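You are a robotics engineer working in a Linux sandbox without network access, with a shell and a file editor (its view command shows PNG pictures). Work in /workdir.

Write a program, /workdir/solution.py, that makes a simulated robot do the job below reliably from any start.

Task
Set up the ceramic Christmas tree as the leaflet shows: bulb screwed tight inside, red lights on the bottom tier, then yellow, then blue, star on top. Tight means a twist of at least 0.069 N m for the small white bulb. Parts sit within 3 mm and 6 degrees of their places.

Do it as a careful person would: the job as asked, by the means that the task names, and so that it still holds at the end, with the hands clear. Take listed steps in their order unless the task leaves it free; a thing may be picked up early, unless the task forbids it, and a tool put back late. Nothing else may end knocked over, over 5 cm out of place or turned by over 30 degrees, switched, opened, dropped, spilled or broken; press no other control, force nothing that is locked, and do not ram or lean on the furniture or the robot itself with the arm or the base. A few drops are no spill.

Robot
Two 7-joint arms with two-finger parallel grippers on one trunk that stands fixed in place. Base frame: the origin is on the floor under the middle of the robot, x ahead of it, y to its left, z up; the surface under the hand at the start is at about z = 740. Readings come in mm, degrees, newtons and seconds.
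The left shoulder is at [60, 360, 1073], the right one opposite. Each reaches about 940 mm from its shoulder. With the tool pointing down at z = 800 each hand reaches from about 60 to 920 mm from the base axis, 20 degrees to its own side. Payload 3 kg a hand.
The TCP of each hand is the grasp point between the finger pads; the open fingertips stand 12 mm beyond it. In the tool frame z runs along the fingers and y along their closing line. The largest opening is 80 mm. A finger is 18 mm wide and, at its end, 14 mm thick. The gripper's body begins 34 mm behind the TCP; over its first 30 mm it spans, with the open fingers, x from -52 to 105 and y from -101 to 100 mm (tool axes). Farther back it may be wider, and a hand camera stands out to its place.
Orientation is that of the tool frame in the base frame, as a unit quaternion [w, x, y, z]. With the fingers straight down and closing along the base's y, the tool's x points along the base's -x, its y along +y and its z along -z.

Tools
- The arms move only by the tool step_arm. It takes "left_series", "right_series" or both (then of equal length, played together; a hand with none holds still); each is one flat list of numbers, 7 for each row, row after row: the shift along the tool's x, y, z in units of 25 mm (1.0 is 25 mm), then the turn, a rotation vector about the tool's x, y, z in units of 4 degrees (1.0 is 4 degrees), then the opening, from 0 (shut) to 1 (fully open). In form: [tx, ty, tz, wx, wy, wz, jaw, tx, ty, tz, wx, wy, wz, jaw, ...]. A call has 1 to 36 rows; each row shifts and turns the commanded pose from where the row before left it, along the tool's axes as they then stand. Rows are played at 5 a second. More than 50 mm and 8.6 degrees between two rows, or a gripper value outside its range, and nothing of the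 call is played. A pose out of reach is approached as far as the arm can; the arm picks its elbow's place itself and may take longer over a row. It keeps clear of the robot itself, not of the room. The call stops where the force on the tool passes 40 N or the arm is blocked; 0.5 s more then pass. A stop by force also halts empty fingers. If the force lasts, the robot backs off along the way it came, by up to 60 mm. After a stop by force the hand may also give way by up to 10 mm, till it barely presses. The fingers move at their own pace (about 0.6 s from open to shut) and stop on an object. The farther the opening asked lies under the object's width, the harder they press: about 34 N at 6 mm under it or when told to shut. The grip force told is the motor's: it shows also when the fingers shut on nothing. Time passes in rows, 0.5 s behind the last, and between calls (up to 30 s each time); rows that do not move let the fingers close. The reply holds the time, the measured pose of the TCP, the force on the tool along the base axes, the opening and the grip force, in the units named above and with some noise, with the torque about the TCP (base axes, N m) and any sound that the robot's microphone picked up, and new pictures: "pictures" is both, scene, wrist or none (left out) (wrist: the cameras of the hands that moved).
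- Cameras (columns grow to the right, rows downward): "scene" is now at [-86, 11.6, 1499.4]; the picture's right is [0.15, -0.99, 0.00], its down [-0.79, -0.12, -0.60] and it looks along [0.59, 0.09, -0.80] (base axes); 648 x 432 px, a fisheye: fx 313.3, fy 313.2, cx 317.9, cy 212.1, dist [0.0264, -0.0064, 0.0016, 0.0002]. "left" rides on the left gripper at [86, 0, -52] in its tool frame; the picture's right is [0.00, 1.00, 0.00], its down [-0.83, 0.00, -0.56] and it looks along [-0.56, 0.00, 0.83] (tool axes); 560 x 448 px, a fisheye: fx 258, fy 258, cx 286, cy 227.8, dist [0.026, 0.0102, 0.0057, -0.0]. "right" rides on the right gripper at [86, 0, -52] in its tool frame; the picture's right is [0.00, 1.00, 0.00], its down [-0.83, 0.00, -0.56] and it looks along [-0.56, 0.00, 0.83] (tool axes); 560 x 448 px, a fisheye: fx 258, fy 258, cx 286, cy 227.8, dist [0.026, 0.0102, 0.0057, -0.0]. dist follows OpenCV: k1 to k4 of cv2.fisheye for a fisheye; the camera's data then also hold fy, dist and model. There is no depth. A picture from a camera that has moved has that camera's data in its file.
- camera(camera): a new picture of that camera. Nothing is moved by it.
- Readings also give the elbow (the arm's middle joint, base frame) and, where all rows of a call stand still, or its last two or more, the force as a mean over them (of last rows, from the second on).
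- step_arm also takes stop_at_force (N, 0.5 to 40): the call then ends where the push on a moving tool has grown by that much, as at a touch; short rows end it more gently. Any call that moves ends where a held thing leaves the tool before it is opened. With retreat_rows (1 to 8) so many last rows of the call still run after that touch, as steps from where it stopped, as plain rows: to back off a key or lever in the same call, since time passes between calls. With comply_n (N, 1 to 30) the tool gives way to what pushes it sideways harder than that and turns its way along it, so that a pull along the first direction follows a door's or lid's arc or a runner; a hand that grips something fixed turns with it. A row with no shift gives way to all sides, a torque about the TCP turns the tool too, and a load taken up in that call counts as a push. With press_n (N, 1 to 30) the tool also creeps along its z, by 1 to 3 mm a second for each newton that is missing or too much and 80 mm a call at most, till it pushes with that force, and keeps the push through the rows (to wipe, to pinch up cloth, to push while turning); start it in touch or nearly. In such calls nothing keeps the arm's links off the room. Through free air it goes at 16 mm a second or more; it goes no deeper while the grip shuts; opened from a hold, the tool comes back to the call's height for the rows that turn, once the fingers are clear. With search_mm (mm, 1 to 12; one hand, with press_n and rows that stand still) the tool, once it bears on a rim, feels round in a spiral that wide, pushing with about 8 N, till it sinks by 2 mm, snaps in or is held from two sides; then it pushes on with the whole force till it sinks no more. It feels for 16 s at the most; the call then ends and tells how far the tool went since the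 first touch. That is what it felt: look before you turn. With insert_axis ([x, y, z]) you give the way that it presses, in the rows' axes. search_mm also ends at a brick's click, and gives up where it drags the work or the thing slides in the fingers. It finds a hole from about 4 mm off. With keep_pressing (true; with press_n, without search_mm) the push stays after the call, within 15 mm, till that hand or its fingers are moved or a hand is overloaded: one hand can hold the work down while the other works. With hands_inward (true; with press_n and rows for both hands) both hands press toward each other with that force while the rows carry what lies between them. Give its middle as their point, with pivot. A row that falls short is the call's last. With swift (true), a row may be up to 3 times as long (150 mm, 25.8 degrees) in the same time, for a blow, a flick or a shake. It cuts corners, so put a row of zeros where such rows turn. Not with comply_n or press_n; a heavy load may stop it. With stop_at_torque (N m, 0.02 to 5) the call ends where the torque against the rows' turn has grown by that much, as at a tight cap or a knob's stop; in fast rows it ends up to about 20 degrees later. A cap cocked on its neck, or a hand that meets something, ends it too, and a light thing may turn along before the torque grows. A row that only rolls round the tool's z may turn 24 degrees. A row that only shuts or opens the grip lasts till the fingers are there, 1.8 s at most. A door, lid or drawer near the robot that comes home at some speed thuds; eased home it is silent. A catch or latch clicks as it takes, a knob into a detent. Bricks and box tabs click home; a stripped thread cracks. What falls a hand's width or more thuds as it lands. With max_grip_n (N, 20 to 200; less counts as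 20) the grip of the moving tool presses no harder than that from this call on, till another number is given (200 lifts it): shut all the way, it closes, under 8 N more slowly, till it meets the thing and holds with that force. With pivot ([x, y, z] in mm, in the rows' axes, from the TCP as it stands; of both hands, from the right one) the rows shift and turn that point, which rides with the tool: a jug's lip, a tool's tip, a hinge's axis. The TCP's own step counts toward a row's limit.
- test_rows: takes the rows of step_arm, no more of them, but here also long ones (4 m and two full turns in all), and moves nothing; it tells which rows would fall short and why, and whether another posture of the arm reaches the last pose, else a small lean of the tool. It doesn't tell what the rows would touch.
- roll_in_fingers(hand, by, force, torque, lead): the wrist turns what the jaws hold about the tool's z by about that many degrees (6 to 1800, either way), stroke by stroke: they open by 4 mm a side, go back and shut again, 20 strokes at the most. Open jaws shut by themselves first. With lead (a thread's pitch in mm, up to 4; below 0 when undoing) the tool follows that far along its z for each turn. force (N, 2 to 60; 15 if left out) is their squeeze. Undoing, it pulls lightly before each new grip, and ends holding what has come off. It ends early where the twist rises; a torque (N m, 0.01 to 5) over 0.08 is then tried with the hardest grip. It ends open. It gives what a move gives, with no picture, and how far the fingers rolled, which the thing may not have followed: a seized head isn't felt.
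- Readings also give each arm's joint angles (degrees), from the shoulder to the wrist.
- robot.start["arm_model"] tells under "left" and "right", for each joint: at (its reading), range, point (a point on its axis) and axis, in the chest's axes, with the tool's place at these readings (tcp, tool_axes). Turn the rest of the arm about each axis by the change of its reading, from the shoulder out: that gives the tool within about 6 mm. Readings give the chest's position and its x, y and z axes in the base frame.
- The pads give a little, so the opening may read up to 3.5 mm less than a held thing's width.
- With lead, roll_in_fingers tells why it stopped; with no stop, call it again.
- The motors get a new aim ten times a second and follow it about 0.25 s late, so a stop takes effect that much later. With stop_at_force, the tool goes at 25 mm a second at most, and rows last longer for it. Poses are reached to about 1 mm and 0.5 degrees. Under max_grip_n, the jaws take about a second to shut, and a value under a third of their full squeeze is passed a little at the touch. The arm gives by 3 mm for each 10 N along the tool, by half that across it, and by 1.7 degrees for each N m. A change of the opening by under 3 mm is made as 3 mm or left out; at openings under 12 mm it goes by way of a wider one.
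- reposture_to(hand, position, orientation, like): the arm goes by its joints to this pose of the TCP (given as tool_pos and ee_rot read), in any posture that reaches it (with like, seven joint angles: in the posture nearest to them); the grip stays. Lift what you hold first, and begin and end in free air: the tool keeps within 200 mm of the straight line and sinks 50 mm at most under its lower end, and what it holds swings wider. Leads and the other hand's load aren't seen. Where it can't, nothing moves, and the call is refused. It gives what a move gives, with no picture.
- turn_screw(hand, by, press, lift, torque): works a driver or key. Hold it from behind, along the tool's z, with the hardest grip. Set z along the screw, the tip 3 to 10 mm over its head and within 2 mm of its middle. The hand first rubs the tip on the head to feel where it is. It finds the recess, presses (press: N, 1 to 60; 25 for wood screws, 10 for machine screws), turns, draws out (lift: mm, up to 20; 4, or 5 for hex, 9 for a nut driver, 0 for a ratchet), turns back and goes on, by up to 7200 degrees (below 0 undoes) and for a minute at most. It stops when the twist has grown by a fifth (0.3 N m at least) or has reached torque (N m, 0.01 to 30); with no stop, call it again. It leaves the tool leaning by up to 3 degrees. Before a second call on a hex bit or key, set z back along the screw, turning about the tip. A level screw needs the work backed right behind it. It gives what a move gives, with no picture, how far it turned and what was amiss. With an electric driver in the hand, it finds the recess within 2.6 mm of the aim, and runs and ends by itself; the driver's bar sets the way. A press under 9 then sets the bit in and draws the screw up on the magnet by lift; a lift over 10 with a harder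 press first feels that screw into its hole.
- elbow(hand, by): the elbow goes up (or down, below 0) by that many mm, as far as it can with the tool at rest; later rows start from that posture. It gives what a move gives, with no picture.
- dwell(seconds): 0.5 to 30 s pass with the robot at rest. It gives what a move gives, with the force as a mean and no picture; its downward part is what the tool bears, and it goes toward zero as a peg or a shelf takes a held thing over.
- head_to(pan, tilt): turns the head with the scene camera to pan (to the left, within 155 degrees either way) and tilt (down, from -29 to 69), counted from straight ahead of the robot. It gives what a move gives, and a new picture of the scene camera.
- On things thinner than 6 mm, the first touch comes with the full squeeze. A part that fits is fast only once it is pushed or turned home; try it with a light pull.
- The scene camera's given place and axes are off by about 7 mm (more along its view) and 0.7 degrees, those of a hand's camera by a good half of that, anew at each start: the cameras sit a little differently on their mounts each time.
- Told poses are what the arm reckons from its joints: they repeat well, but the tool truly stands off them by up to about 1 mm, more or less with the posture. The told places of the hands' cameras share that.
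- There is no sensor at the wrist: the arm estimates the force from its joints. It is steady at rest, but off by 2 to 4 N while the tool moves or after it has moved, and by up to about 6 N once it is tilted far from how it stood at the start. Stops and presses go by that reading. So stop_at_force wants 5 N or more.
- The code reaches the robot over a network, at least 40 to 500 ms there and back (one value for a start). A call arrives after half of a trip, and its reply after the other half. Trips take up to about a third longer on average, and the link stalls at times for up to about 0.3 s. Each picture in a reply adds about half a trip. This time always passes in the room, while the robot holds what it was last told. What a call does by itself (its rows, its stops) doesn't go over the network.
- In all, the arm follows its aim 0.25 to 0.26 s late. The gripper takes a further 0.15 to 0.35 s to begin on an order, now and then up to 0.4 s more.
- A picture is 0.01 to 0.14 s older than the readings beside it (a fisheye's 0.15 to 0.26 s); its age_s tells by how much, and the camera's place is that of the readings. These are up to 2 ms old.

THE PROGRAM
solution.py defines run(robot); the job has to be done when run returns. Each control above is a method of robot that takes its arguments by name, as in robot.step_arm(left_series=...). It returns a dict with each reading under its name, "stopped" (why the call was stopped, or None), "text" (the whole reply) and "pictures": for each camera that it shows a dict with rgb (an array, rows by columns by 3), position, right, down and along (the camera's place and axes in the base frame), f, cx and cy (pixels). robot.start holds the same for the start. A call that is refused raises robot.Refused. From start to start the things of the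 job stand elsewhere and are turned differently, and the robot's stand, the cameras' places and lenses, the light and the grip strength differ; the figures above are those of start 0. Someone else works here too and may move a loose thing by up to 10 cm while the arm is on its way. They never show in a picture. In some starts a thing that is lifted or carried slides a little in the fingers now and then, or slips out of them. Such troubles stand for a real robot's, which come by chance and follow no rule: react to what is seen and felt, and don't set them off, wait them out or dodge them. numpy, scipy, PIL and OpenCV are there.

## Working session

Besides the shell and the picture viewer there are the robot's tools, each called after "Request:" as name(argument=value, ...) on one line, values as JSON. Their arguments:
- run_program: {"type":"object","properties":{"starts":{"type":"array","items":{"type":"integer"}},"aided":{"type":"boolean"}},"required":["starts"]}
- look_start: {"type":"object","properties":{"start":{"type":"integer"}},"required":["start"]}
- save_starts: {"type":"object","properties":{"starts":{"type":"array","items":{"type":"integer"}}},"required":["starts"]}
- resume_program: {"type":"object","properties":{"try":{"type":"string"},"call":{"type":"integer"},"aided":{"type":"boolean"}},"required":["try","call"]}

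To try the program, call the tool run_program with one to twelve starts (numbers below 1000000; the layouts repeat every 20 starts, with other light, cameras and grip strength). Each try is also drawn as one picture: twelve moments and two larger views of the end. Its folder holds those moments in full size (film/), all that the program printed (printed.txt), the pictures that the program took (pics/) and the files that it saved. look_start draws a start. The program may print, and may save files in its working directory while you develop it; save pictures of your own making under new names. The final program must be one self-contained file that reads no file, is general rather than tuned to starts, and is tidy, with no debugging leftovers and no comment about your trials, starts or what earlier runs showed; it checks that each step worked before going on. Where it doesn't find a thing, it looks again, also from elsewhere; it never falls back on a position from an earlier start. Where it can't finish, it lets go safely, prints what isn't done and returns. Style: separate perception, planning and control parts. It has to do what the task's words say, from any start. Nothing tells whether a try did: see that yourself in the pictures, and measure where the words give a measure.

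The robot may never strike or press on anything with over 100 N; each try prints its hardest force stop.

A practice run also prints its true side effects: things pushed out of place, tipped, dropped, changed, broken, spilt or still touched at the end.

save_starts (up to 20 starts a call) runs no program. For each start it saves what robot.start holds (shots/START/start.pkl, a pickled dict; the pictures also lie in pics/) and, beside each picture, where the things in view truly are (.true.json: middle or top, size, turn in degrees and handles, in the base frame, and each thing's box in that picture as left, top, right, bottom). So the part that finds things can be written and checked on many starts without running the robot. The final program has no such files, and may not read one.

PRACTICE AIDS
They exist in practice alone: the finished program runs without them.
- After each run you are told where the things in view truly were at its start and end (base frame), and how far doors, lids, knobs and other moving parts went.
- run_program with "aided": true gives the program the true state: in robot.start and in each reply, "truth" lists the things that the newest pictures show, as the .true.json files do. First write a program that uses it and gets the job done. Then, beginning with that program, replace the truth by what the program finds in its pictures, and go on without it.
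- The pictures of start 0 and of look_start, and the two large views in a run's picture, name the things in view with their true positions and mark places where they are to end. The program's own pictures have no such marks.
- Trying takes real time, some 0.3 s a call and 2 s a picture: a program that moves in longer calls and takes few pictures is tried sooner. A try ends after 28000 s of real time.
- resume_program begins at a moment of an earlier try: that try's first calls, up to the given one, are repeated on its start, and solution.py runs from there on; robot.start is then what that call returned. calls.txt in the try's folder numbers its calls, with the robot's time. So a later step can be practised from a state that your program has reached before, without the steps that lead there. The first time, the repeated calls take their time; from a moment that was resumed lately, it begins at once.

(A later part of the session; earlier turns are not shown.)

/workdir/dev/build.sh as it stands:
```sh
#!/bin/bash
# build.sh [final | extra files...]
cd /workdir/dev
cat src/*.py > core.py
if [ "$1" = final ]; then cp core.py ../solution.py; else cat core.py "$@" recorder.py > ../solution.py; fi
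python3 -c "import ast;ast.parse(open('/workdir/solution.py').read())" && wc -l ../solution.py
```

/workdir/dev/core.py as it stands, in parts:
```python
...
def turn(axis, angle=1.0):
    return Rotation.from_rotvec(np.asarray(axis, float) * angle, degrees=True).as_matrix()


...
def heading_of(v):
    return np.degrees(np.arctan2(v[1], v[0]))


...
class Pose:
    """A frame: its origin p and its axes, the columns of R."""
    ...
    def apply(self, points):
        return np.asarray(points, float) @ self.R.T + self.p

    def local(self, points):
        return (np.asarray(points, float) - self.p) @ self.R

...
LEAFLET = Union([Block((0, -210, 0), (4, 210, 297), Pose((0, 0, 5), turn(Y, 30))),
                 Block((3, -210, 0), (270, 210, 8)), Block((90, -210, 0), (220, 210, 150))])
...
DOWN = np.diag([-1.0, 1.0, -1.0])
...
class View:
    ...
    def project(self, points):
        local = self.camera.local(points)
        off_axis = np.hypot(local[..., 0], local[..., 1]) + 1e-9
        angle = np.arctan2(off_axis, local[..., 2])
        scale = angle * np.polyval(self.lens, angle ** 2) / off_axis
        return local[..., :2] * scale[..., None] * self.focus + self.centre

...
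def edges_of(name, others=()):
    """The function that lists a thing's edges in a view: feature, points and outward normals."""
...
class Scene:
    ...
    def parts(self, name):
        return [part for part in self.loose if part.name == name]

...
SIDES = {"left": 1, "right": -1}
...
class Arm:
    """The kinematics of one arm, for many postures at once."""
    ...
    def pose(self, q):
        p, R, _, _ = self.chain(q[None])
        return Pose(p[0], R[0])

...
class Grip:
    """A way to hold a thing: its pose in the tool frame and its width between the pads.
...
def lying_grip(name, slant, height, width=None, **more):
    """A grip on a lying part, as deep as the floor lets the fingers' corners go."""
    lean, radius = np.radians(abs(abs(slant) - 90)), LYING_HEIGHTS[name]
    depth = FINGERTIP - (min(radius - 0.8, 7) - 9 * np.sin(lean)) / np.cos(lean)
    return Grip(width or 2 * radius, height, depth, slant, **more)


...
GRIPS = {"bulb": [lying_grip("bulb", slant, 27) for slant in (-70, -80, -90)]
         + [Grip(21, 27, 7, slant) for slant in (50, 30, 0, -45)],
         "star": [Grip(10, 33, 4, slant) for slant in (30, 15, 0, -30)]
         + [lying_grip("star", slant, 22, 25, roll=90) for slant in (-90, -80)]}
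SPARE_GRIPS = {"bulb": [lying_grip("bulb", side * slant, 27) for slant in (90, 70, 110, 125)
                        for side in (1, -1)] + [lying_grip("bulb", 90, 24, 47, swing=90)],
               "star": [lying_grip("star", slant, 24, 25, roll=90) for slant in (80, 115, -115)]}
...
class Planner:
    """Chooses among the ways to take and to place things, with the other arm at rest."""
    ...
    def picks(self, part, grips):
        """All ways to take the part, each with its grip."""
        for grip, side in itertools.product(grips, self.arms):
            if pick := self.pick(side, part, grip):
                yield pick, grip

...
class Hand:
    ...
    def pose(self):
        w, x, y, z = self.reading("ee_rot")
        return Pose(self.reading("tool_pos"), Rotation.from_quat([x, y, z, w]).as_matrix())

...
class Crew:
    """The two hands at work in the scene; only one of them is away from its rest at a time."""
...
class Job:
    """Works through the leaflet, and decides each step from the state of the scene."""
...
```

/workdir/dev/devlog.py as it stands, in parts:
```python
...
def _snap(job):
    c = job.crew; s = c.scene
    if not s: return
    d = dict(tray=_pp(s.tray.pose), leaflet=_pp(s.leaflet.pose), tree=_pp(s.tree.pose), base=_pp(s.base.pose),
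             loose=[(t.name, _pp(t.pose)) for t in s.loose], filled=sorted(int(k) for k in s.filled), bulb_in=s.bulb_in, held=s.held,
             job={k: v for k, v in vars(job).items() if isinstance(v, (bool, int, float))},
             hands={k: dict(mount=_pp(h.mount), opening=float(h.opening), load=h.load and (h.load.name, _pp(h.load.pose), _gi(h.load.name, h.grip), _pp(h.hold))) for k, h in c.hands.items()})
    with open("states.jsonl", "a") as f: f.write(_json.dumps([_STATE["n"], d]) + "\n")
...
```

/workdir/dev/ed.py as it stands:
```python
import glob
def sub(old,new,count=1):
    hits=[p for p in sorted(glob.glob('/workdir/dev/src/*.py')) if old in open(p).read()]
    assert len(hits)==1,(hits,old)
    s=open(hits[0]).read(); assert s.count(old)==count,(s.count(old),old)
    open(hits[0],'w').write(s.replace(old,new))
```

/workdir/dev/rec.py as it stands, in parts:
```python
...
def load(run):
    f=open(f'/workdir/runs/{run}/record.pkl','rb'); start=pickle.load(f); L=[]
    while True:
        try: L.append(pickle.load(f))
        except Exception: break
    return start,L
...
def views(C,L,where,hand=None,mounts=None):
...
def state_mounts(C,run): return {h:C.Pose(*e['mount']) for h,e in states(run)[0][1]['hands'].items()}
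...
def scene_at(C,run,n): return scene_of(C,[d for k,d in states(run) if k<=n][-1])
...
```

Request:
run_program(starts=[22,38], aided=true)

```text
start 22: the program ran to its end; ended at 1138 s after 610 calls; force stops 0; side effects: none; picture: runs/026_start22/film.png
truly, at the start (base frame, mm): tree base middle [659.0, 211.0, 770.0], turned -91.0 degrees; ceramic tree middle [596.0, 430.0, 842.0], turned 71.0 degrees; red peg light middle [659.0, 294.0, 766.0], turned 169.0 degrees; red peg light middle [741.0, 65.0, 766.0], turned -88.0 degrees; red peg light middle [562.0, 98.0, 766.0], turned -178.0 degrees; red peg light middle [796.0, -181.0, 755.0], turned -90.0 degrees; red peg light middle [567.0, -202.0, 766.0], turned 177.0 degrees; yellow peg light middle [739.0, 107.0, 766.0], turned -48.0 degrees; yellow peg light middle [744.0, 274.0, 766.0], turned -57.0 degrees; yellow peg light middle [671.0, 92.0, 766.0], turned -67.0 degrees; yellow peg light middle [759.0, -61.0, 766.0], turned -60.0 degrees; blue peg light middle [622.0, 107.0, 766.0], turned -102.0 degrees; blue peg light middle [817.0, 260.0, 757.0], turned 67.0 degrees; blue peg light middle [765.0, 185.0, 766.0], turned 126.0 degrees; orange star middle [723.0, -150.0, 780.0], turned -91.0 degrees; small white bulb middle [742.0, 559.0, 759.0], turned 45.0 degrees
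truly, at the end (base frame, mm): tree base middle [658.0, 211.0, 770.0], turned -91.0 degrees; ceramic tree middle [658.0, 211.0, 876.0], turned 115.0 degrees; red peg light middle [713.0, 149.0, 805.0], turned -124.0 degrees; red peg light middle [575.0, 226.0, 805.0], turned 144.0 degrees; red peg light middle [617.0, 138.0, 805.0], turned 82.0 degrees; yellow peg light middle [713.0, 190.0, 847.0], turned 7.0 degrees; yellow peg light middle [677.0, 267.0, 847.0], turned -33.0 degrees; yellow peg light middle [636.0, 154.0, 847.0], turned -59.0 degrees; yellow peg light middle [601.0, 231.0, 847.0], turned -111.0 degrees; blue peg light middle [624.0, 233.0, 887.0], turned -168.0 degrees; blue peg light middle [653.0, 171.0, 887.0], turned -119.0 degrees; orange star middle [657.0, 210.0, 987.0], turned -60.0 degrees
real 1816 s, cpu 64 s

start 38: the program ran to its end; ended at 844 s after 418 calls; force stops 0; side effects: none; picture: runs/026_start38/film.png
truly, at the start (base frame, mm): tree base middle [578.0, 52.0, 770.0], turned 170.0 degrees; ceramic tree middle [565.0, 290.0, 842.0], turned -104.0 degrees; red peg light middle [628.0, -74.0, 766.0], turned 101.0 degrees; red peg light middle [682.0, -118.0, 766.0], turned -93.0 degrees; red peg light middle [705.0, -251.0, 766.0], turned -140.0 degrees; red peg light middle [791.0, -207.0, 746.0], turned -106.0 degrees; red peg light middle [468.0, -301.0, 766.0], turned -74.0 degrees; yellow peg light middle [471.0, 88.0, 766.0], turned -98.0 degrees; yellow peg light middle [601.0, -99.0, 766.0], turned 25.0 degrees; yellow peg light middle [611.0, -195.0, 766.0], turned 136.0 degrees; yellow peg light middle [725.0, -293.0, 757.0], turned -170.0 degrees; blue peg light middle [702.0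, 85.0, 766.0], turned 45.0 degrees; blue peg light middle [546.0, -206.0, 766.0], turned 117.0 degrees; blue peg light middle [475.0, -193.0, 766.0], turned 96.0 degrees; orange star middle [640.0, -300.0, 780.0], turned -90.0 degrees; small white bulb middle [561.0, 448.0, 759.0], turned -98.0 degrees
truly, at the end (base frame, mm): tree base middle [577.0, 52.0, 770.0], turned 169.0 degrees; ceramic tree middle [575.0, 52.0, 876.0], turned -65.0 degrees; red peg light middle [501.0, 18.0, 805.0], turned -176.0 degrees; red peg light middle [617.0, 125.0, 805.0], turned 128.0 degrees; red peg light middle [586.0, -30.0, 805.0], turned 154.0 degrees; red peg light middle [521.0, 114.0, 805.0], turned 70.0 degrees; yellow peg light middle [471.0, 88.0, 766.0], turned -98.0 degrees; yellow peg light middle [416.0, -226.0, 757.0], turned -65.0 degrees; yellow peg light middle [611.0, -195.0, 766.0], turned 136.0 degrees; yellow peg light middle [725.0, -293.0, 757.0], turned -170.0 degrees; blue peg light middle [593.0, 313.0, 766.0], turned 45.0 degrees; blue peg light middle [545.0, -206.0, 766.0], turned 117.0 degrees; blue peg light middle [475.0, -193.0, 766.0], turned 96.0 degrees; orange star middle [640.0, -300.0, 780.0], turned -90.0 degrees
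Looking again: no hand can take a red part.
Looking again: no hand can take a red part.
Looking again: no hand can take a red part.
Looking again: no hand can take a red part.
Looking again: no hand can take a red part.
Not done: red, yellow, blue, star
real 1366 s, cpu 119 s
```

```bash
cd /workdir/runs; grep -E "TAKE|!!|CARRY|SURVEY|STATION|ASIDE|SCREW|accepted|stopped" 026_start22/log.txt | cut -c1-110; echo; grep -E "TAKE|!!|CARRY|SURVEY|STATION|ASIDE|SCREW|accepted|stopped" 026_start38/log.txt | cut -c1-110
```

```text
  20    36 SURVEY
  44    78 TAKE bulb left g7 (743,557,760) t89 s-0.2
  55   116  ASIDE
  66   135 TAKE bulb left g0 (394,199,751) t91 s-0.2
  90   175    accepted None q0.78
  90   175 SCREW
  99   260    stopped: the twist at the wrist rose to the torque asked for
 103   271 TAKE red left g3 (658,293,767) t0 s-0.1
 114   289  ASIDE
 124   306 TAKE blue left g2 (817,259,758) t0 s-0.2
 137   328  ASIDE
 145   344 TAKE blue left g2 (765,184,767) t0 s-0.2
 155   362  ASIDE
 162   374 CARRY tree left (594,429,750) (658,211,783) turn-0
 179   413 TAKE red left g0 (400,274,758) t0 s-0.2
 203   452    accepted 1 q1.00
 203   452 TAKE red right g0 (561,97,767) t0 s-0.9
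 228   495    accepted 4 q0.97
 228   495 TAKE red right g0 (567,-203,767) t0 s-0.2
 251   533    accepted 3 q0.98
 251   533 TAKE red right g14 (795,-182,756) t91 s-0.4
 257   548 TAKE red right g6 (796,-181,756) t90 s-1.8
 268   569  ASIDE
 278   587 TAKE red left g5 (495,-178,747) t90 s-0.3
 306   640    accepted 2 q1.00
 306   640 TAKE red left g2 (740,64,767) t0 s-4.3
 320   666  ASIDE
 328   678 TAKE red left g1 (499,-102,758) t0 s-0.2
 349   710    accepted 0 q1.00
 349   710 TAKE yellow left g0 (743,273,767) t0 s-1.2
 369   740    accepted 8 q0.85
 369   740 TAKE yellow right g0 (739,106,765) t0 s-2.1
 394   782    accepted 7 q0.76
 394   782 TAKE yellow left g1 (759,-63,766) t0 s-0.7
 421   830    accepted 5 q0.92
 421   830 TAKE yellow left g1 (670,91,767) t0 s-0.6
 448   872    accepted 6 q0.98
 448   872 TAKE blue left g0 (622,106,767) t0 s-1.1
 472   910  STATION
 499   960    accepted 10 q0.88
 499   960 TAKE blue left g0 (500,-27,758) t0 s-0.3
 522   996    accepted 11 q0.79
 522   996 CARRY tree left (657,211,784) (657,211,784) turn45
 540  1028 TAKE blue left g0 (457,33,758) t0 s-0.2
 563  1064    accepted 9 q0.90
 563  1064 TAKE star left g0 (723,-151,779) t0 s-0.5
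 585  1098    accepted 12 q0.86
 586  1100 SURVEY

  21    34 SURVEY
  45    69 TAKE bulb left g0 (559,447,760) t90 s-6.5
  52   106 CARRY tree left (566,289,750) (343,177,740) turn0
  71   144 TAKE bulb left g0 (560,447,760) t89 s-5.1
  97   185    accepted None q0.81
  97   185 SCREW
 106   268    stopped: the twist at the wrist rose to the torque asked for
 110   277 TAKE red right g19 (628,-75,764) t0 s-3.5
 123   301  ASIDE
 130   312 TAKE yellow right g0 (601,-101,764) t0 s-0.9
 142   333  ASIDE
 151   347 TAKE blue left g3 (702,84,766) t0 s-0.2
 165   373  ASIDE
 172   384 CARRY tree right (343,176,741) (577,51,783) turn40
 192   432 TAKE red right g1 (705,-252,766) t0 s-0.3
 212   462    accepted 1 q1.00
 212   462 TAKE red left g1 (682,-119,766) t0 s-0.5
 234   504  STATION
 262   552    accepted 3 q1.00
 262   552 TAKE red right g0 (415,-154,757) t0 s-0.4
 288   599    accepted 0 q1.00
 288   599 TAKE red right g0 (468,-302,766) t0 s-0.2
 318   650    accepted 4 q1.00
 318   650 !! no hand can take a red part q1.00
 322   658 SURVEY
 346   693 !! no hand can take a red part q0.78
 346   693 SURVEY
 370   744 !! no hand can take a red part q0.78
 370   744 SURVEY
 394   796 !! no hand can take a red part q0.79
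 394   796 SURVEY
 418   844 !! no hand can take a red part q0.79
```

View /workdir/runs/026_start38/film.png

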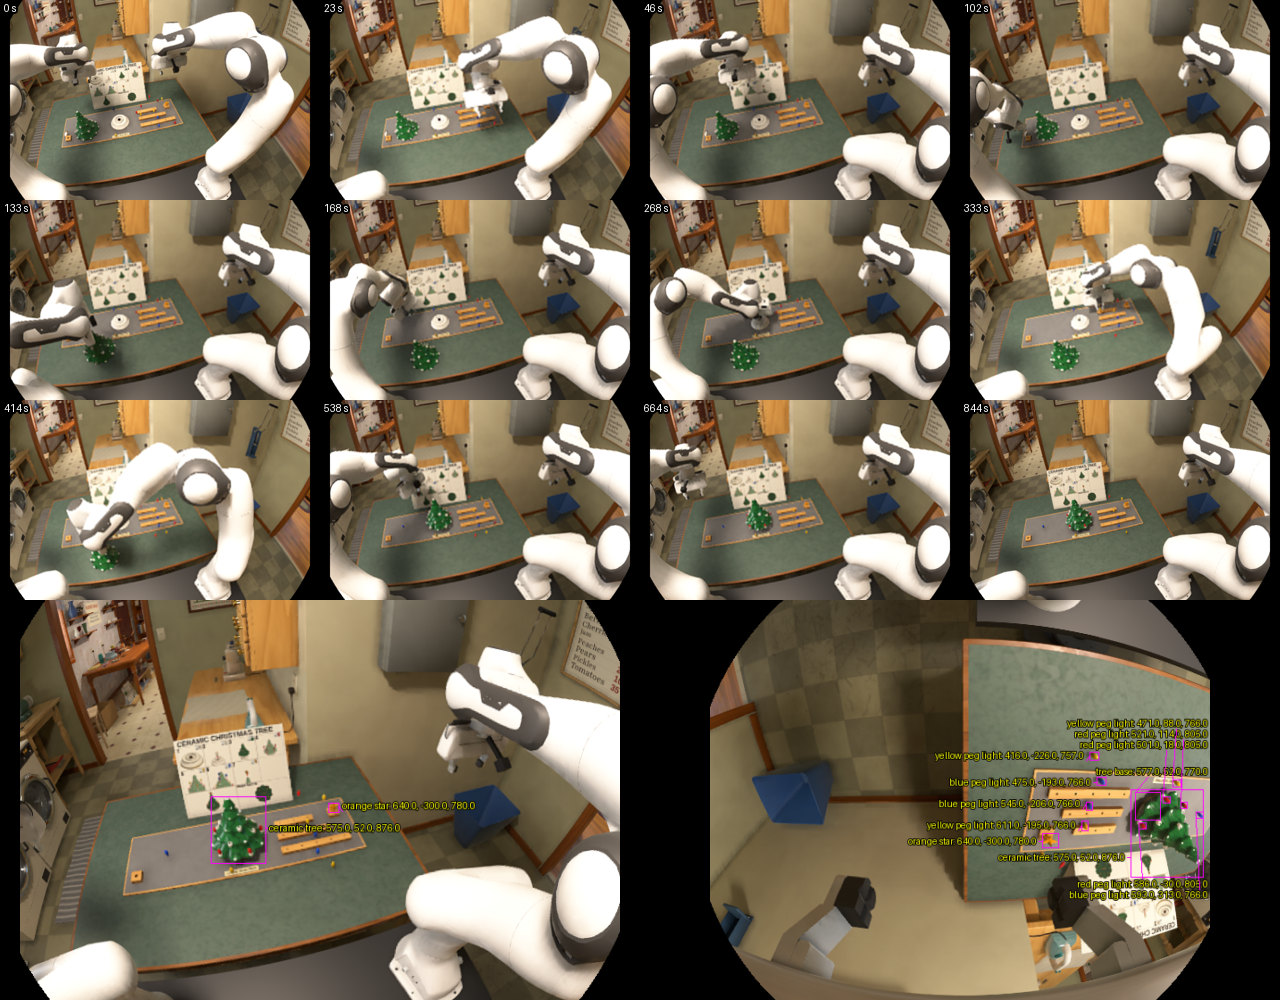

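```bash
cd /workdir/dev; cat > t_c.py <<'E'
from shp0 import *
run='026_start38'; st,L=load(run); S=scene_at(C,run,346)
print(S.leaflet.pose.p,heading_of(S.leaflet.pose.R[:,0]))
for p in S.parts('red'): print(p.pose.p,p.pose.axis,S.leaflet.pose.local(p.middle))
V=[v for v in views(C,L,'survey',None,state_mounts(C,run)) if 322<v.call<347 and v.side=='right']
I=[]
for v in V:
    P=S.parts('red')[0].pose
    c=v.project(P.p+(40,30,30)); half=200*258/np.linalg.norm(v.camera.p-P.p); out=600; k=out/2/half
    A=np.array([[k,0,out/2-k*c[0]],[0,k,out/2-k*c[1]]]); im=cv2.warpAffine(v.rgb,A,(out,out),flags=cv2.INTER_CUBIC)
    for b in LEAFLET.shapes:
        c=b.pieces[0]
        pts=np.vstack([np.linspace(c[i],c[j],40) for i in range(8) for j in range(i) if bin(i^j).count('1')==1])
        for u in v.project(S.leaflet.pose.apply(pts))@A[:,:2].T+A[:,2]: cv2.circle(im,tuple(np.int32(np.round(u))),1,(0,255,255),-1)
    for u in np.vstack([v.project(p) for _,p,_ in edges_of('red')(v,P)])@A[:,:2].T+A[:,2]: cv2.circle(im,tuple(np.int32(np.round(u))),0,(255,255,255),-1)
    I.append(im[::-1,::-1])
cv2.imwrite('a.png',np.vstack([np.hstack(I[:2]),np.hstack(I[2:4])])[...,::-1])
E
python3 t_c.py
```

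```text
[761.57161294  33.28523085 740.17983419] -1.2128448168768744
[ 807.62839198 -213.2130216   745.53659264] [-0.95566395  0.29425747  0.01090662] [  34.91544641 -240.8108261     5.54044944]
```

View /workdir/dev/a.png

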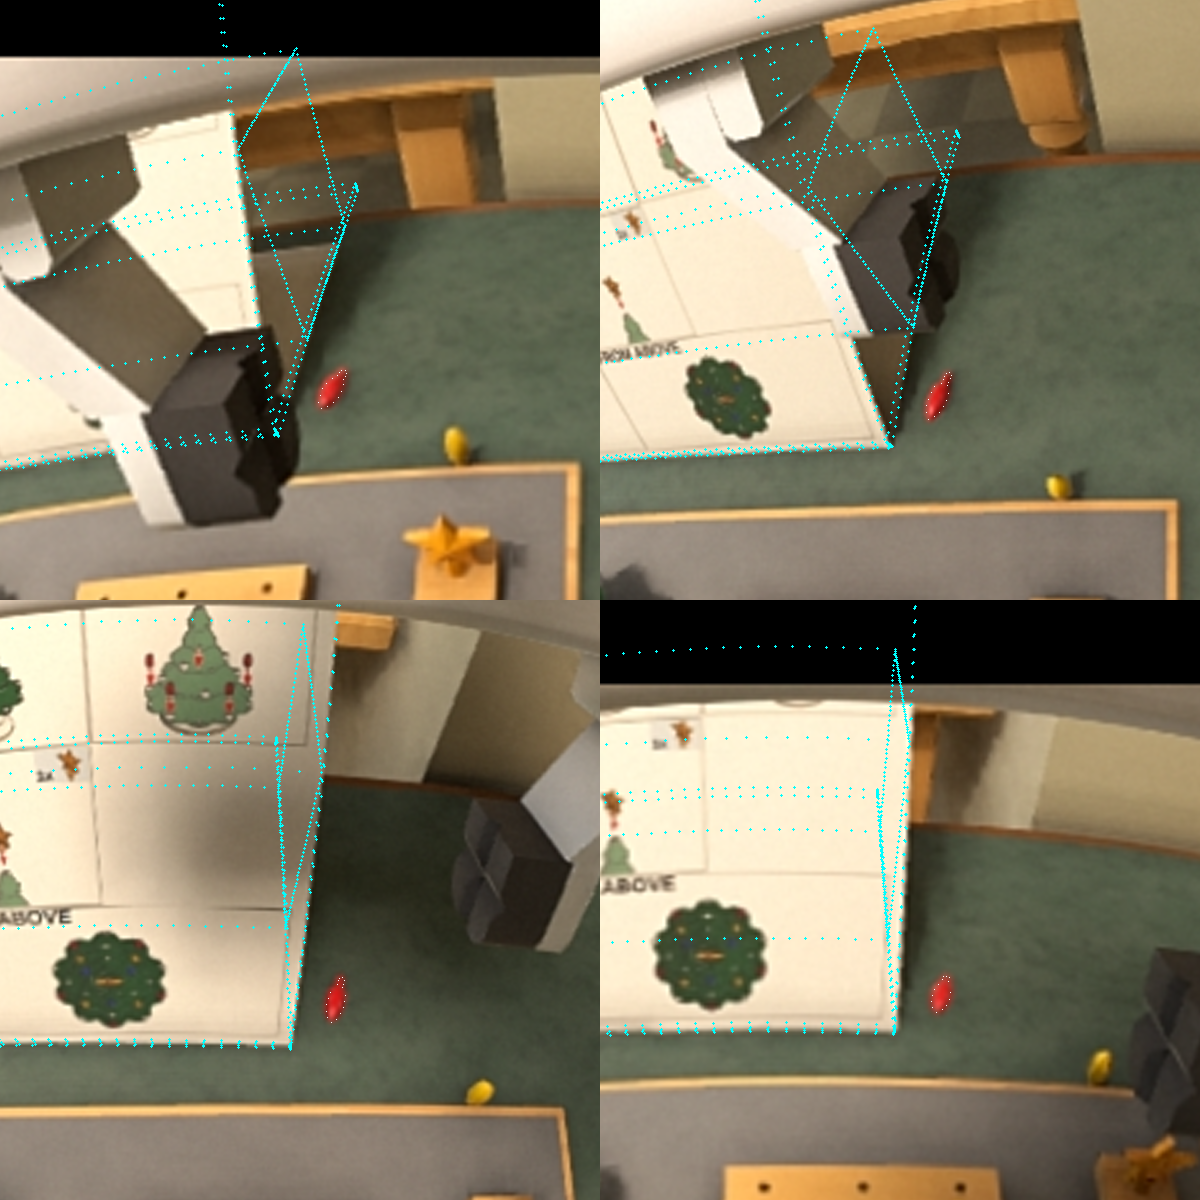

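```bash
cd /workdir/dev; cat > e6.py <<'E'
from ed import sub
sub('''    lower end turns toward the hand's camera.
    """

    def __init__(self, width, height, depth, slant=0, roll=0, swing=0):
        R = turn(Z, swing) @ turn(Y, slant) @ DOWN @ turn(Z, roll)
        self.pose = Pose(depth * Z - height * R[:, 2], R)
        self.width, self.height, self.opening = width, height, width + 9
''','''    lower end turns toward the hand's camera. A slight skew goes away as the fingers close; with
    a skew of 90 they take it by its ends.
    """

    def __init__(self, width, height, depth, slant=0, roll=0, skew=0):
        R = turn(Y, slant) @ DOWN @ turn(X, skew) @ turn(Z, roll)
        self.pose = Pose(depth * Z - height * R[:, 2], R)
        self.width, self.height, self.cost = width, height, min(abs(skew), 45) / 10
        self.opening = width + 9 + abs(skew) % 90 / 3
''')
sub('''SPARE_GRIPS = {"bulb": [lying_grip("bulb", side * slant, 27) for slant in (90, 70, 110, 125)
                        for side in (1, -1)] + [lying_grip("bulb", 90, 24, 47, swing=90)],
               "star": [lying_grip("star", slant, 24, 25, roll=90) for slant in (80, 115, -115)]}
''','''SPARE_GRIPS = {"bulb": [lying_grip("bulb", side * slant, 27, skew=skew) for skew in (0, 22, -22)
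                        for slant in (90, 70, 110, 125) for side in (1, -1)]
               + [lying_grip("bulb", slant, 24, 47, skew=90) for slant in (90, 65, 115)],
               "star": [lying_grip("star", slant, 24, 25, roll=90) for slant in (80, 115, -115)]}
''')
sub('''    SPARE_GRIPS[colour] = ([lying_grip(colour, slant, 20 + (abs(slant) - 90) / 9)
                            for slant in (80, 70, 55, 100, 110, 120, -100, -110, -120, -130, -138)]
                           + [Grip(11.6, 20, 8, -25), lying_grip(colour, 90, 17, 34, swing=90)])
''','''    SPARE_GRIPS[colour] = (
        [lying_grip(colour, slant, 20 + (abs(slant) - 90) / 9, skew=skew) for skew in (0, 22, -22)
         for slant in (80, 70, 55, 100, 110, 120, -100, -110, -120, -130, -138)]
        + [lying_grip(colour, slant, 17, 34, skew=90) for slant in (90, 70, 110, 55, 125)]
        + [Grip(11.6, 20, 8, -25)])
''')
sub('''                   key=lambda pair: pair[0].score, default=None)''','''                   key=lambda pair: pair[0].score - pair[1].cost, default=None)''')
E
python3 e6.py
cat > opt_s.py <<'E'
def _only(job): _snap(job); raise SystemExit
Job.step = _only
Crew.withdraw = lambda s: None
_r0 = run
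def run(robot):
    try: _r0(robot)
    except SystemExit: pass
E
./build.sh devlog.py opt_s.py
cat > t_c.py <<'E'
from shp0 import *
run='026_start38'; st,L=load(run); S=scene_at(C,run,346)
arms={h:Arm(st,h) for h in SIDES}; P=Planner(arms,S); p=S.parts('red')[0]; G=GRIPS['red']+SPARE_GRIPS['red']; t0=time.time()
for pick,g in P.picks(p,G): print(G.index(g),pick.side,pick.roll,round(pick.score,1),g.opening,pick.route[-1].R.round(2).T.tolist())
print(time.time()-t0)
E
python3 t_c.py; cat t_plan.py
```

```text
2234 ../solution.py
0.4543468952178955
from synth import *
class FakeHand:
    def __init__(s,side): s.side=side; s.load=None
class FakeCrew(Crew):
    def __init__(s,S): s.scene=S; s.arms=ARMS; s.hands={k:FakeHand(k) for k in SIDES}; s.log=''
    def take(s,pick,grip):
        h=s.hands[pick.side]; p=pick.goal; p.pose=pick.route[-1]@grip.pose; h.load,h.grip,h.hold=p,grip,grip.pose; s.scene.loose.remove(p)
        s.log+=' %s%s%d(%.0f'%(p.name[0]+('u' if p.name=='bulb' else ''),pick.side[0].upper(),(GRIPS[p.name]+SPARE_GRIPS[p.name]).index(grip),-pick.score); return h
    def insert(s,h):
        put=s.planner.put(h.side,h.load.name,h.grip,h.hold,0.3)
        if not put: return False
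        s.log+=',%.0f)'%-put.score
        if h.load.name=='bulb': s.scene.bulb_in=True
        else: s.scene.filled.add(put.goal)
        h.load=None; return True
    def put_aside(s,h):
        w=s.planner.aside(h.side,h.load,h.grip,h.hold)
        if not w: raise Setback('no aside')
        s.log+=' ASIDE%.0f)'%flat_distance(w.goal.p,h.load.pose.p); h.load.pose=w.goal; s.scene.loose.append(h.load); h.load=None
    def screw_bulb(s): pass
    def carry(s,t,way,lift,on_base=False):
        s.log+=' %s%s[%.0f,%.0f|%.0f]'%(t.name.upper(),way.side[0],flat_distance(t.pose.p,way.goal.p),t.pose.step_to(way.goal)[1][2],-way.score); t.pose=way.goal
if __name__=='__main__':
  for s in map(int,sys.argv[1:]):
    J=Job.__new__(Job); J.crew=FakeCrew(scene(s%20,np.random.default_rng(s))); J.base_checked=J.bulb_tight=False; t0=time.time()
    try:
        for _ in range(70):
            if not J.left_to_do(): break
            J.step()
        else: J.crew.log+=' LOOP'
    except Setback as e: J.crew.log+=' !!! '+str(e)
    print(s,J.crew.log[:420],'%.0fs'%(time.time()-t0),flush=True)
```

Request:
run_program(starts=[24,25,27,28,29,35,39], aided=true)

```text
start 24: the program ran to its end; ended at 73 s after 44 calls; force stops 0; side effects: none; picture: runs/027_start24/film.png
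truly, at the start (base frame, mm): tree base middle [618.0, 5.0, 770.0], turned -88.0 degrees; ceramic tree middle [666.0, 293.0, 842.0], turned -45.0 degrees; red peg light middle [615.0, -368.0, 766.0], turned 149.0 degrees; red peg light middle [754.0, -193.0, 766.0], turned -117.0 degrees; red peg light middle [654.0, -110.0, 766.0], turned 114.0 degrees; red peg light middle [647.0, -349.0, 766.0], turned -158.0 degrees; red peg light middle [470.0, -357.0, 757.0], turned 87.0 degrees; yellow peg light middle [762.0, -74.0, 766.0], turned -63.0 degrees; yellow peg light middle [715.0, -307.0, 766.0], turned 163.0 degrees; yellow peg light middle [756.0, -329.0, 766.0], turned 139.0 degrees; yellow peg light middle [730.0, -391.0, 766.0], turned -155.0 degrees; blue peg light middle [503.0, 21.0, 757.0], turned -42.0 degrees; blue peg light middle [716.0, -245.0, 766.0], turned 177.0 degrees; blue peg light middle [563.0, -112.0, 766.0], turned -114.0 degrees; orange star middle [698.0, -353.0, 780.0], turned -88.0 degrees; small white bulb middle [628.0, 97.0, 759.0], turned 163.0 degrees
truly, at the end (base frame, mm): tree base middle [618.0, 5.0, 770.0], turned -88.0 degrees; ceramic tree middle [666.0, 293.0, 842.0], turned -45.0 degrees; red peg light middle [615.0, -368.0, 766.0], turned 149.0 degrees; red peg light middle [654.0, -110.0, 766.0], turned 114.0 degrees; red peg light middle [647.0, -349.0, 766.0], turned -158.0 degrees; red peg light middle [470.0, -357.0, 757.0], turned 87.0 degrees; yellow peg light middle [762.0, -74.0, 766.0], turned -63.0 degrees; yellow peg light middle [715.0, -307.0, 766.0], turned 163.0 degrees; yellow peg light middle [756.0, -329.0, 766.0], turned 139.0 degrees; yellow peg light middle [730.0, -391.0, 766.0], turned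 -155.0 degrees; blue peg light middle [503.0, 21.0, 757.0], turned -42.0 degrees; blue peg light middle [716.0, -245.0, 766.0], turned 177.0 degrees; blue peg light middle [563.0, -112.0, 766.0], turned -114.0 degrees; orange star middle [698.0, -353.0, 780.0], turned -88.0 degrees; small white bulb middle [628.0, 97.0, 759.0], turned 163.0 degrees
real 131 s, cpu 23 s

start 25: the program ran to its end; ended at 76 s after 46 calls; force stops 0; side effects: none; picture: runs/027_start25/film.png
truly, at the start (base frame, mm): tree base middle [546.0, 119.0, 770.0], turned -131.0 degrees; ceramic tree middle [693.0, 351.0, 842.0], turned -169.0 degrees; red peg light middle [662.0, -163.0, 766.0], turned 147.0 degrees; red peg light middle [652.0, -131.0, 766.0], turned -5.0 degrees; red peg light middle [752.0, 59.0, 766.0], turned 59.0 degrees; red peg light middle [717.0, -33.0, 766.0], turned 100.0 degrees; red peg light middle [492.0, -252.0, 757.0], turned 135.0 degrees; yellow peg light middle [736.0, 222.0, 766.0], turned 179.0 degrees; yellow peg light middle [650.0, -70.0, 766.0], turned 165.0 degrees; yellow peg light middle [710.0, -373.0, 746.0], turned -55.0 degrees; yellow peg light middle [663.0, -288.0, 766.0], turned -171.0 degrees; blue peg light middle [662.0, 181.0, 766.0], turned 113.0 degrees; blue peg light middle [774.0, -79.0, 757.0], turned -156.0 degrees; blue peg light middle [725.0, -257.0, 766.0], turned -84.0 degrees; orange star middle [690.0, -230.0, 780.0], turned -90.0 degrees; small white bulb middle [634.0, 491.0, 759.0], turned 8.0 degrees
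truly, at the end (base frame, mm): tree base middle [546.0, 119.0, 770.0], turned -131.0 degrees; ceramic tree middle [693.0, 351.0, 842.0], turned -169.0 degrees; red peg light middle [662.0, -163.0, 766.0], turned 147.0 degrees; red peg light middle [652.0, -131.0, 766.0], turned -5.0 degrees; red peg light middle [752.0, 59.0, 766.0], turned 59.0 degrees; red peg light middle [717.0, -33.0, 766.0], turned 100.0 degrees; red peg light middle [492.0, -252.0, 757.0], turned 135.0 degrees; yellow peg light middle [736.0, 222.0, 766.0], turned 179.0 degrees; yellow peg light middle [650.0, -70.0, 766.0], turned 165.0 degrees; yellow peg light middle [710.0, -373.0, 746.0], turned -55.0 degrees; yellow peg light middle [663.0, -288.0, 766.0], turned -171.0 degrees; blue peg light middle [662.0, 181.0, 766.0], turned 113.0 degrees; blue peg light middle [725.0, -257.0, 766.0], turned -84.0 degrees; orange star middle [690.0, -230.0, 780.0], turned -90.0 degrees; small white bulb middle [634.0, 491.0, 759.0], turned 8.0 degrees
real 130 s, cpu 23 s

start 27: the program ran to its end; ended at 73 s after 44 calls; force stops 0; side effects: none; picture: runs/027_start27/film.png
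truly, at the start (base frame, mm): tree base middle [517.0, 122.0, 770.0], turned -134.0 degrees; ceramic tree middle [567.0, 359.0, 842.0], turned 12.0 degrees; red peg light middle [560.0, 11.0, 766.0], turned 101.0 degrees; red peg light middle [478.0, -350.0, 757.0], turned -80.0 degrees; red peg light middle [477.0, -46.0, 766.0], turned 55.0 degrees; red peg light middle [654.0, 14.0, 766.0], turned -120.0 degrees; red peg light middle [465.0, -259.0, 757.0], turned -111.0 degrees; yellow peg light middle [593.0, -312.0, 766.0], turned 117.0 degrees; yellow peg light middle [605.0, -6.0, 766.0], turned 166.0 degrees; yellow peg light middle [584.0, -253.0, 766.0], turned -119.0 degrees; yellow peg light middle [699.0, -110.0, 766.0], turned 120.0 degrees; blue peg light middle [612.0, -149.0, 766.0], turned -155.0 degrees; blue peg light middle [615.0, -184.0, 766.0], turned 117.0 degrees; blue peg light middle [645.0, 57.0, 766.0], turned -154.0 degrees; orange star middle [650.0, -256.0, 780.0], turned -85.0 degrees; small white bulb middle [451.0, 241.0, 759.0], turned -132.0 degrees
truly, at the end (base frame, mm): tree base middle [517.0, 122.0, 770.0], turned -134.0 degrees; ceramic tree middle [567.0, 359.0, 842.0], turned 12.0 degrees; red peg light middle [560.0, 11.0, 766.0], turned 101.0 degrees; red peg light middle [478.0, -350.0, 757.0], turned -80.0 degrees; red peg light middle [477.0, -46.0, 766.0], turned 55.0 degrees; red peg light middle [654.0, 14.0, 766.0], turned -120.0 degrees; red peg light middle [465.0, -259.0, 757.0], turned -111.0 degrees; yellow peg light middle [593.0, -312.0, 766.0], turned 117.0 degrees; yellow peg light middle [605.0, -6.0, 766.0], turned 166.0 degrees; yellow peg light middle [584.0, -253.0, 766.0], turned -119.0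 degrees; yellow peg light middle [699.0, -110.0, 766.0], turned 120.0 degrees; blue peg light middle [612.0, -149.0, 766.0], turned -155.0 degrees; blue peg light middle [615.0, -184.0, 766.0], turned 117.0 degrees; blue peg light middle [645.0, 57.0, 766.0], turned -154.0 degrees; orange star middle [650.0, -256.0, 780.0], turned -85.0 degrees; small white bulb middle [451.0, 241.0, 759.0], turned -132.0 degrees
real 108 s, cpu 23 s

start 28: the program ran to its end; ended at 171 s after 80 calls; force stops 0; side effects: none; picture: runs/027_start28/film.png
truly, at the start (base frame, mm): tree base middle [627.0, 66.0, 770.0], turned -97.0 degrees; ceramic tree middle [587.0, 239.0, 842.0], turned 89.0 degrees; red peg light middle [700.0, -371.0, 766.0], turned -101.0 degrees; red peg light middle [611.0, -39.0, 766.0], turned -159.0 degrees; red peg light middle [582.0, -82.0, 766.0], turned -130.0 degrees; red peg light middle [473.0, -127.0, 766.0], turned 11.0 degrees; red peg light middle [463.0, -354.0, 766.0], turned 27.0 degrees; yellow peg light middle [432.0, 92.0, 746.0], turned 89.0 degrees; yellow peg light middle [592.0, -349.0, 766.0], turned -132.0 degrees; yellow peg light middle [565.0, -44.0, 766.0], turned -4.0 degrees; yellow peg light middle [556.0, -324.0, 766.0], turned -36.0 degrees; blue peg light middle [535.0, -119.0, 766.0], turned -119.0 degrees; blue peg light middle [476.0, -25.0, 766.0], turned 100.0 degrees; blue peg light middle [607.0, -283.0, 766.0], turned 9.0 degrees; orange star middle [637.0, -320.0, 780.0], turned -90.0 degrees; small white bulb middle [601.0, 397.0, 759.0], turned -162.0 degrees
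truly, at the end (base frame, mm): tree base middle [627.0, 66.0, 770.0], turned -97.0 degrees; ceramic tree middle [587.0, 239.0, 842.0], turned 89.0 degrees; red peg light middle [700.0, -371.0, 766.0], turned -101.0 degrees; red peg light middle [611.0, -39.0, 766.0], turned -159.0 degrees; red peg light middle [582.0, -82.0, 766.0], turned -130.0 degrees; red peg light middle [473.0, -127.0, 766.0], turned 11.0 degrees; red peg light middle [463.0, -354.0, 766.0], turned 27.0 degrees; yellow peg light middle [432.0, 92.0, 746.0], turned 89.0 degrees; yellow peg light middle [592.0, -349.0, 766.0], turned -132.0 degrees; yellow peg light middle [565.0, -44.0, 766.0], turned -4.0 degrees; yellow peg light middle [556.0, -324.0, 766.0], turned -36.0 degrees; blue peg light middle [535.0, -119.0, 766.0], turned -119.0 degrees; blue peg light middle [476.0, -25.0, 766.0], turned 100.0 degrees; blue peg light middle [607.0, -283.0, 766.0], turned 9.0 degrees; orange star middle [637.0, -320.0, 780.0], turned -90.0 degrees; small white bulb middle [601.0, 397.0, 759.0], turned -162.0 degrees
real 297 s, cpu 99 s

start 29: the program ran to its end; ended at 70 s after 45 calls; force stops 0; side effects: none; picture: runs/027_start29/film.png
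truly, at the start (base frame, mm): tree base middle [724.0, 129.0, 770.0], turned 0.0 degrees; ceramic tree middle [666.0, 365.0, 842.0], turned -22.0 degrees; red peg light middle [599.0, -67.0, 766.0], turned -21.0 degrees; red peg light middle [586.0, 192.0, 766.0], turned -160.0 degrees; red peg light middle [453.0, 199.0, 746.0], turned 92.0 degrees; red peg light middle [607.0, -212.0, 766.0], turned 119.0 degrees; red peg light middle [497.0, -273.0, 757.0], turned 13.0 degrees; yellow peg light middle [735.0, 9.0, 766.0], turned 162.0 degrees; yellow peg light middle [734.0, -71.0, 766.0], turned 28.0 degrees; yellow peg light middle [530.0, -11.0, 766.0], turned -60.0 degrees; yellow peg light middle [513.0, -49.0, 766.0], turned 41.0 degrees; blue peg light middle [719.0, -242.0, 766.0], turned 54.0 degrees; blue peg light middle [527.0, 74.0, 766.0], turned 123.0 degrees; blue peg light middle [583.0, 233.0, 766.0], turned -10.0 degrees; orange star middle [683.0, -194.0, 780.0], turned -91.0 degrees; small white bulb middle [474.0, 391.0, 750.0], turned -63.0 degrees
truly, at the end (base frame, mm): tree base middle [724.0, 129.0, 770.0], turned 0.0 degrees; ceramic tree middle [666.0, 365.0, 842.0], turned -22.0 degrees; red peg light middle [599.0, -67.0, 766.0], turned -21.0 degrees; red peg light middle [586.0, 192.0, 766.0], turned -160.0 degrees; red peg light middle [453.0, 199.0, 746.0], turned 92.0 degrees; red peg light middle [607.0, -212.0, 766.0], turned 119.0 degrees; red peg light middle [497.0, -273.0, 757.0], turned 13.0 degrees; yellow peg light middle [735.0, 9.0, 766.0], turned 162.0 degrees; yellow peg light middle [734.0, -71.0, 766.0], turned 28.0 degrees; yellow peg light middle [530.0, -11.0, 766.0], turned -60.0 degrees; yellow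 peg light middle [513.0, -49.0, 766.0], turned 41.0 degrees; blue peg light middle [719.0, -242.0, 766.0], turned 54.0 degrees; blue peg light middle [527.0, 74.0, 766.0], turned 123.0 degrees; blue peg light middle [583.0, 233.0, 766.0], turned -10.0 degrees; orange star middle [683.0, -194.0, 780.0], turned -91.0 degrees; small white bulb middle [474.0, 391.0, 750.0], turned -63.0 degrees
real 109 s, cpu 26 s

start 35: the program ran to its end; ended at 1706 s after 940 calls; force stops 0; side effects: none; picture: runs/027_start35/film.png
truly, at the start (base frame, mm): tree base middle [625.0, 86.0, 770.0], turned 7.0 degrees; ceramic tree middle [632.0, 301.0, 842.0], turned 25.0 degrees; red peg light middle [633.0, -201.0, 766.0], turned -137.0 degrees; red peg light middle [541.0, -59.0, 766.0], turned -168.0 degrees; red peg light middle [682.0, -162.0, 766.0], turned 8.0 degrees; red peg light middle [633.0, -10.0, 766.0], turned 125.0 degrees; red peg light middle [447.0, -271.0, 757.0], turned 126.0 degrees; yellow peg light middle [487.0, 11.0, 766.0], turned 146.0 degrees; yellow peg light middle [579.0, -28.0, 766.0], turned 177.0 degrees; yellow peg light middle [503.0, 140.0, 766.0], turned -101.0 degrees; yellow peg light middle [757.0, -243.0, 746.0], turned -90.0 degrees; blue peg light middle [613.0, -109.0, 766.0], turned 114.0 degrees; blue peg light middle [730.0, -195.0, 757.0], turned 81.0 degrees; blue peg light middle [686.0, -66.0, 766.0], turned 121.0 degrees; orange star middle [640.0, -265.0, 780.0], turned -90.0 degrees; small white bulb middle [403.0, 259.0, 750.0], turned 17.0 degrees
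truly, at the end (base frame, mm): tree base middle [625.0, 86.0, 770.0], turned 7.0 degrees; ceramic tree middle [632.0, 301.0, 842.0], turned 25.0 degrees; red peg light middle [633.0, -201.0, 766.0], turned -137.0 degrees; red peg light middle [541.0, -59.0, 766.0], turned -168.0 degrees; red peg light middle [682.0, -162.0, 766.0], turned 8.0 degrees; red peg light middle [633.0, -10.0, 766.0], turned 125.0 degrees; red peg light middle [447.0, -271.0, 757.0], turned 126.0 degrees; yellow peg light middle [487.0, 11.0, 766.0], turned 146.0 degrees; yellow peg light middle [579.0, -28.0, 766.0], turned 177.0 degrees; yellow peg light middle [503.0, 140.0, 766.0], turned -101.0 degrees; yellow peg light middle [757.0, -243.0, 746.0], turned -90.0 degrees; blue peg light middle [613.0, -109.0, 766.0], turned 114.0 degrees; blue peg light middle [730.0, -195.0, 757.0], turned 81.0 degrees; blue peg light middle [686.0, -66.0, 766.0], turned 121.0 degrees; orange star middle [640.0, -265.0, 780.0], turned -90.0 degrees; small white bulb middle [403.0, 259.0, 750.0], turned 17.0 degrees
Looking again: the tree's holes are not to be seen.
Looking again: the tree's holes are not to be seen.
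Looking again: the tree's holes are not to be seen.
Looking again: the tree's holes are not to be seen.
Looking again: the tree's holes are not to be seen.
Looking again: the tree's holes are not to be seen.
Looking again: the tree's holes are not to be seen.
Looking again: the tree's holes are not to be seen.
Looking again: the tree's holes are not to be seen.
Looking again: the tree's holes are not to be seen.
Looking again: the tree's holes are not to be seen.
Looking again: the tree's holes are not to be seen.
Looking again: the tree's holes are not to be seen.
Looking again: the tree's holes are not to be seen.
Looking again: the tree's holes are not to be seen.
Not done: bulb, tree, red, yellow, blue, star
real 1832 s, cpu 183 s

start 39: the program ran to its end; ended at 69 s after 45 calls; force stops 0; side effects: none; picture: runs/027_start39/film.png
truly, at the start (base frame, mm): tree base middle [509.0, 28.0, 770.0], turned 69.0 degrees; ceramic tree middle [641.0, 302.0, 842.0], turned -179.0 degrees; red peg light middle [552.0, -236.0, 766.0], turned -151.0 degrees; red peg light middle [677.0, 73.0, 766.0], turned -163.0 degrees; red peg light middle [648.0, -205.0, 766.0], turned 25.0 degrees; red peg light middle [724.0, -192.0, 766.0], turned -100.0 degrees; red peg light middle [420.0, -220.0, 757.0], turned 63.0 degrees; yellow peg light middle [556.0, -168.0, 766.0], turned 174.0 degrees; yellow peg light middle [473.0, 145.0, 766.0], turned -85.0 degrees; yellow peg light middle [684.0, 33.0, 766.0], turned 150.0 degrees; yellow peg light middle [679.0, -225.0, 766.0], turned -149.0 degrees; blue peg light middle [701.0, 1.0, 766.0], turned 179.0 degrees; blue peg light middle [690.0, 128.0, 766.0], turned -27.0 degrees; blue peg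 light middle [484.0, -73.0, 766.0], turned 118.0 degrees; orange star middle [645.0, -279.0, 780.0], turned -91.0 degrees; small white bulb middle [487.0, 217.0, 759.0], turned -163.0 degrees
truly, at the end (base frame, mm): tree base middle [509.0, 28.0, 770.0], turned 69.0 degrees; ceramic tree middle [641.0, 302.0, 842.0], turned -179.0 degrees; red peg light middle [552.0, -236.0, 766.0], turned -151.0 degrees; red peg light middle [677.0, 73.0, 766.0], turned -163.0 degrees; red peg light middle [648.0, -205.0, 766.0], turned 25.0 degrees; red peg light middle [724.0, -192.0, 766.0], turned -100.0 degrees; red peg light middle [420.0, -220.0, 757.0], turned 63.0 degrees; yellow peg light middle [556.0, -168.0, 766.0], turned 174.0 degrees; yellow peg light middle [473.0, 145.0, 766.0], turned -85.0 degrees; yellow peg light middle [684.0, 33.0, 766.0], turned 150.0 degrees; yellow peg light middle [679.0, -225.0, 766.0], turned -149.0 degrees; blue peg light middle [701.0, 1.0, 766.0], turned 179.0 degrees; blue peg light middle [690.0, 128.0, 766.0], turned -27.0 degrees; blue peg light middle [484.0, -73.0, 766.0], turned 118.0 degrees; orange star middle [645.0, -279.0, 780.0], turned -91.0 degrees; small white bulb middle [487.0, 217.0, 759.0], turned -163.0 degrees
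real 129 s, cpu 24 s
```

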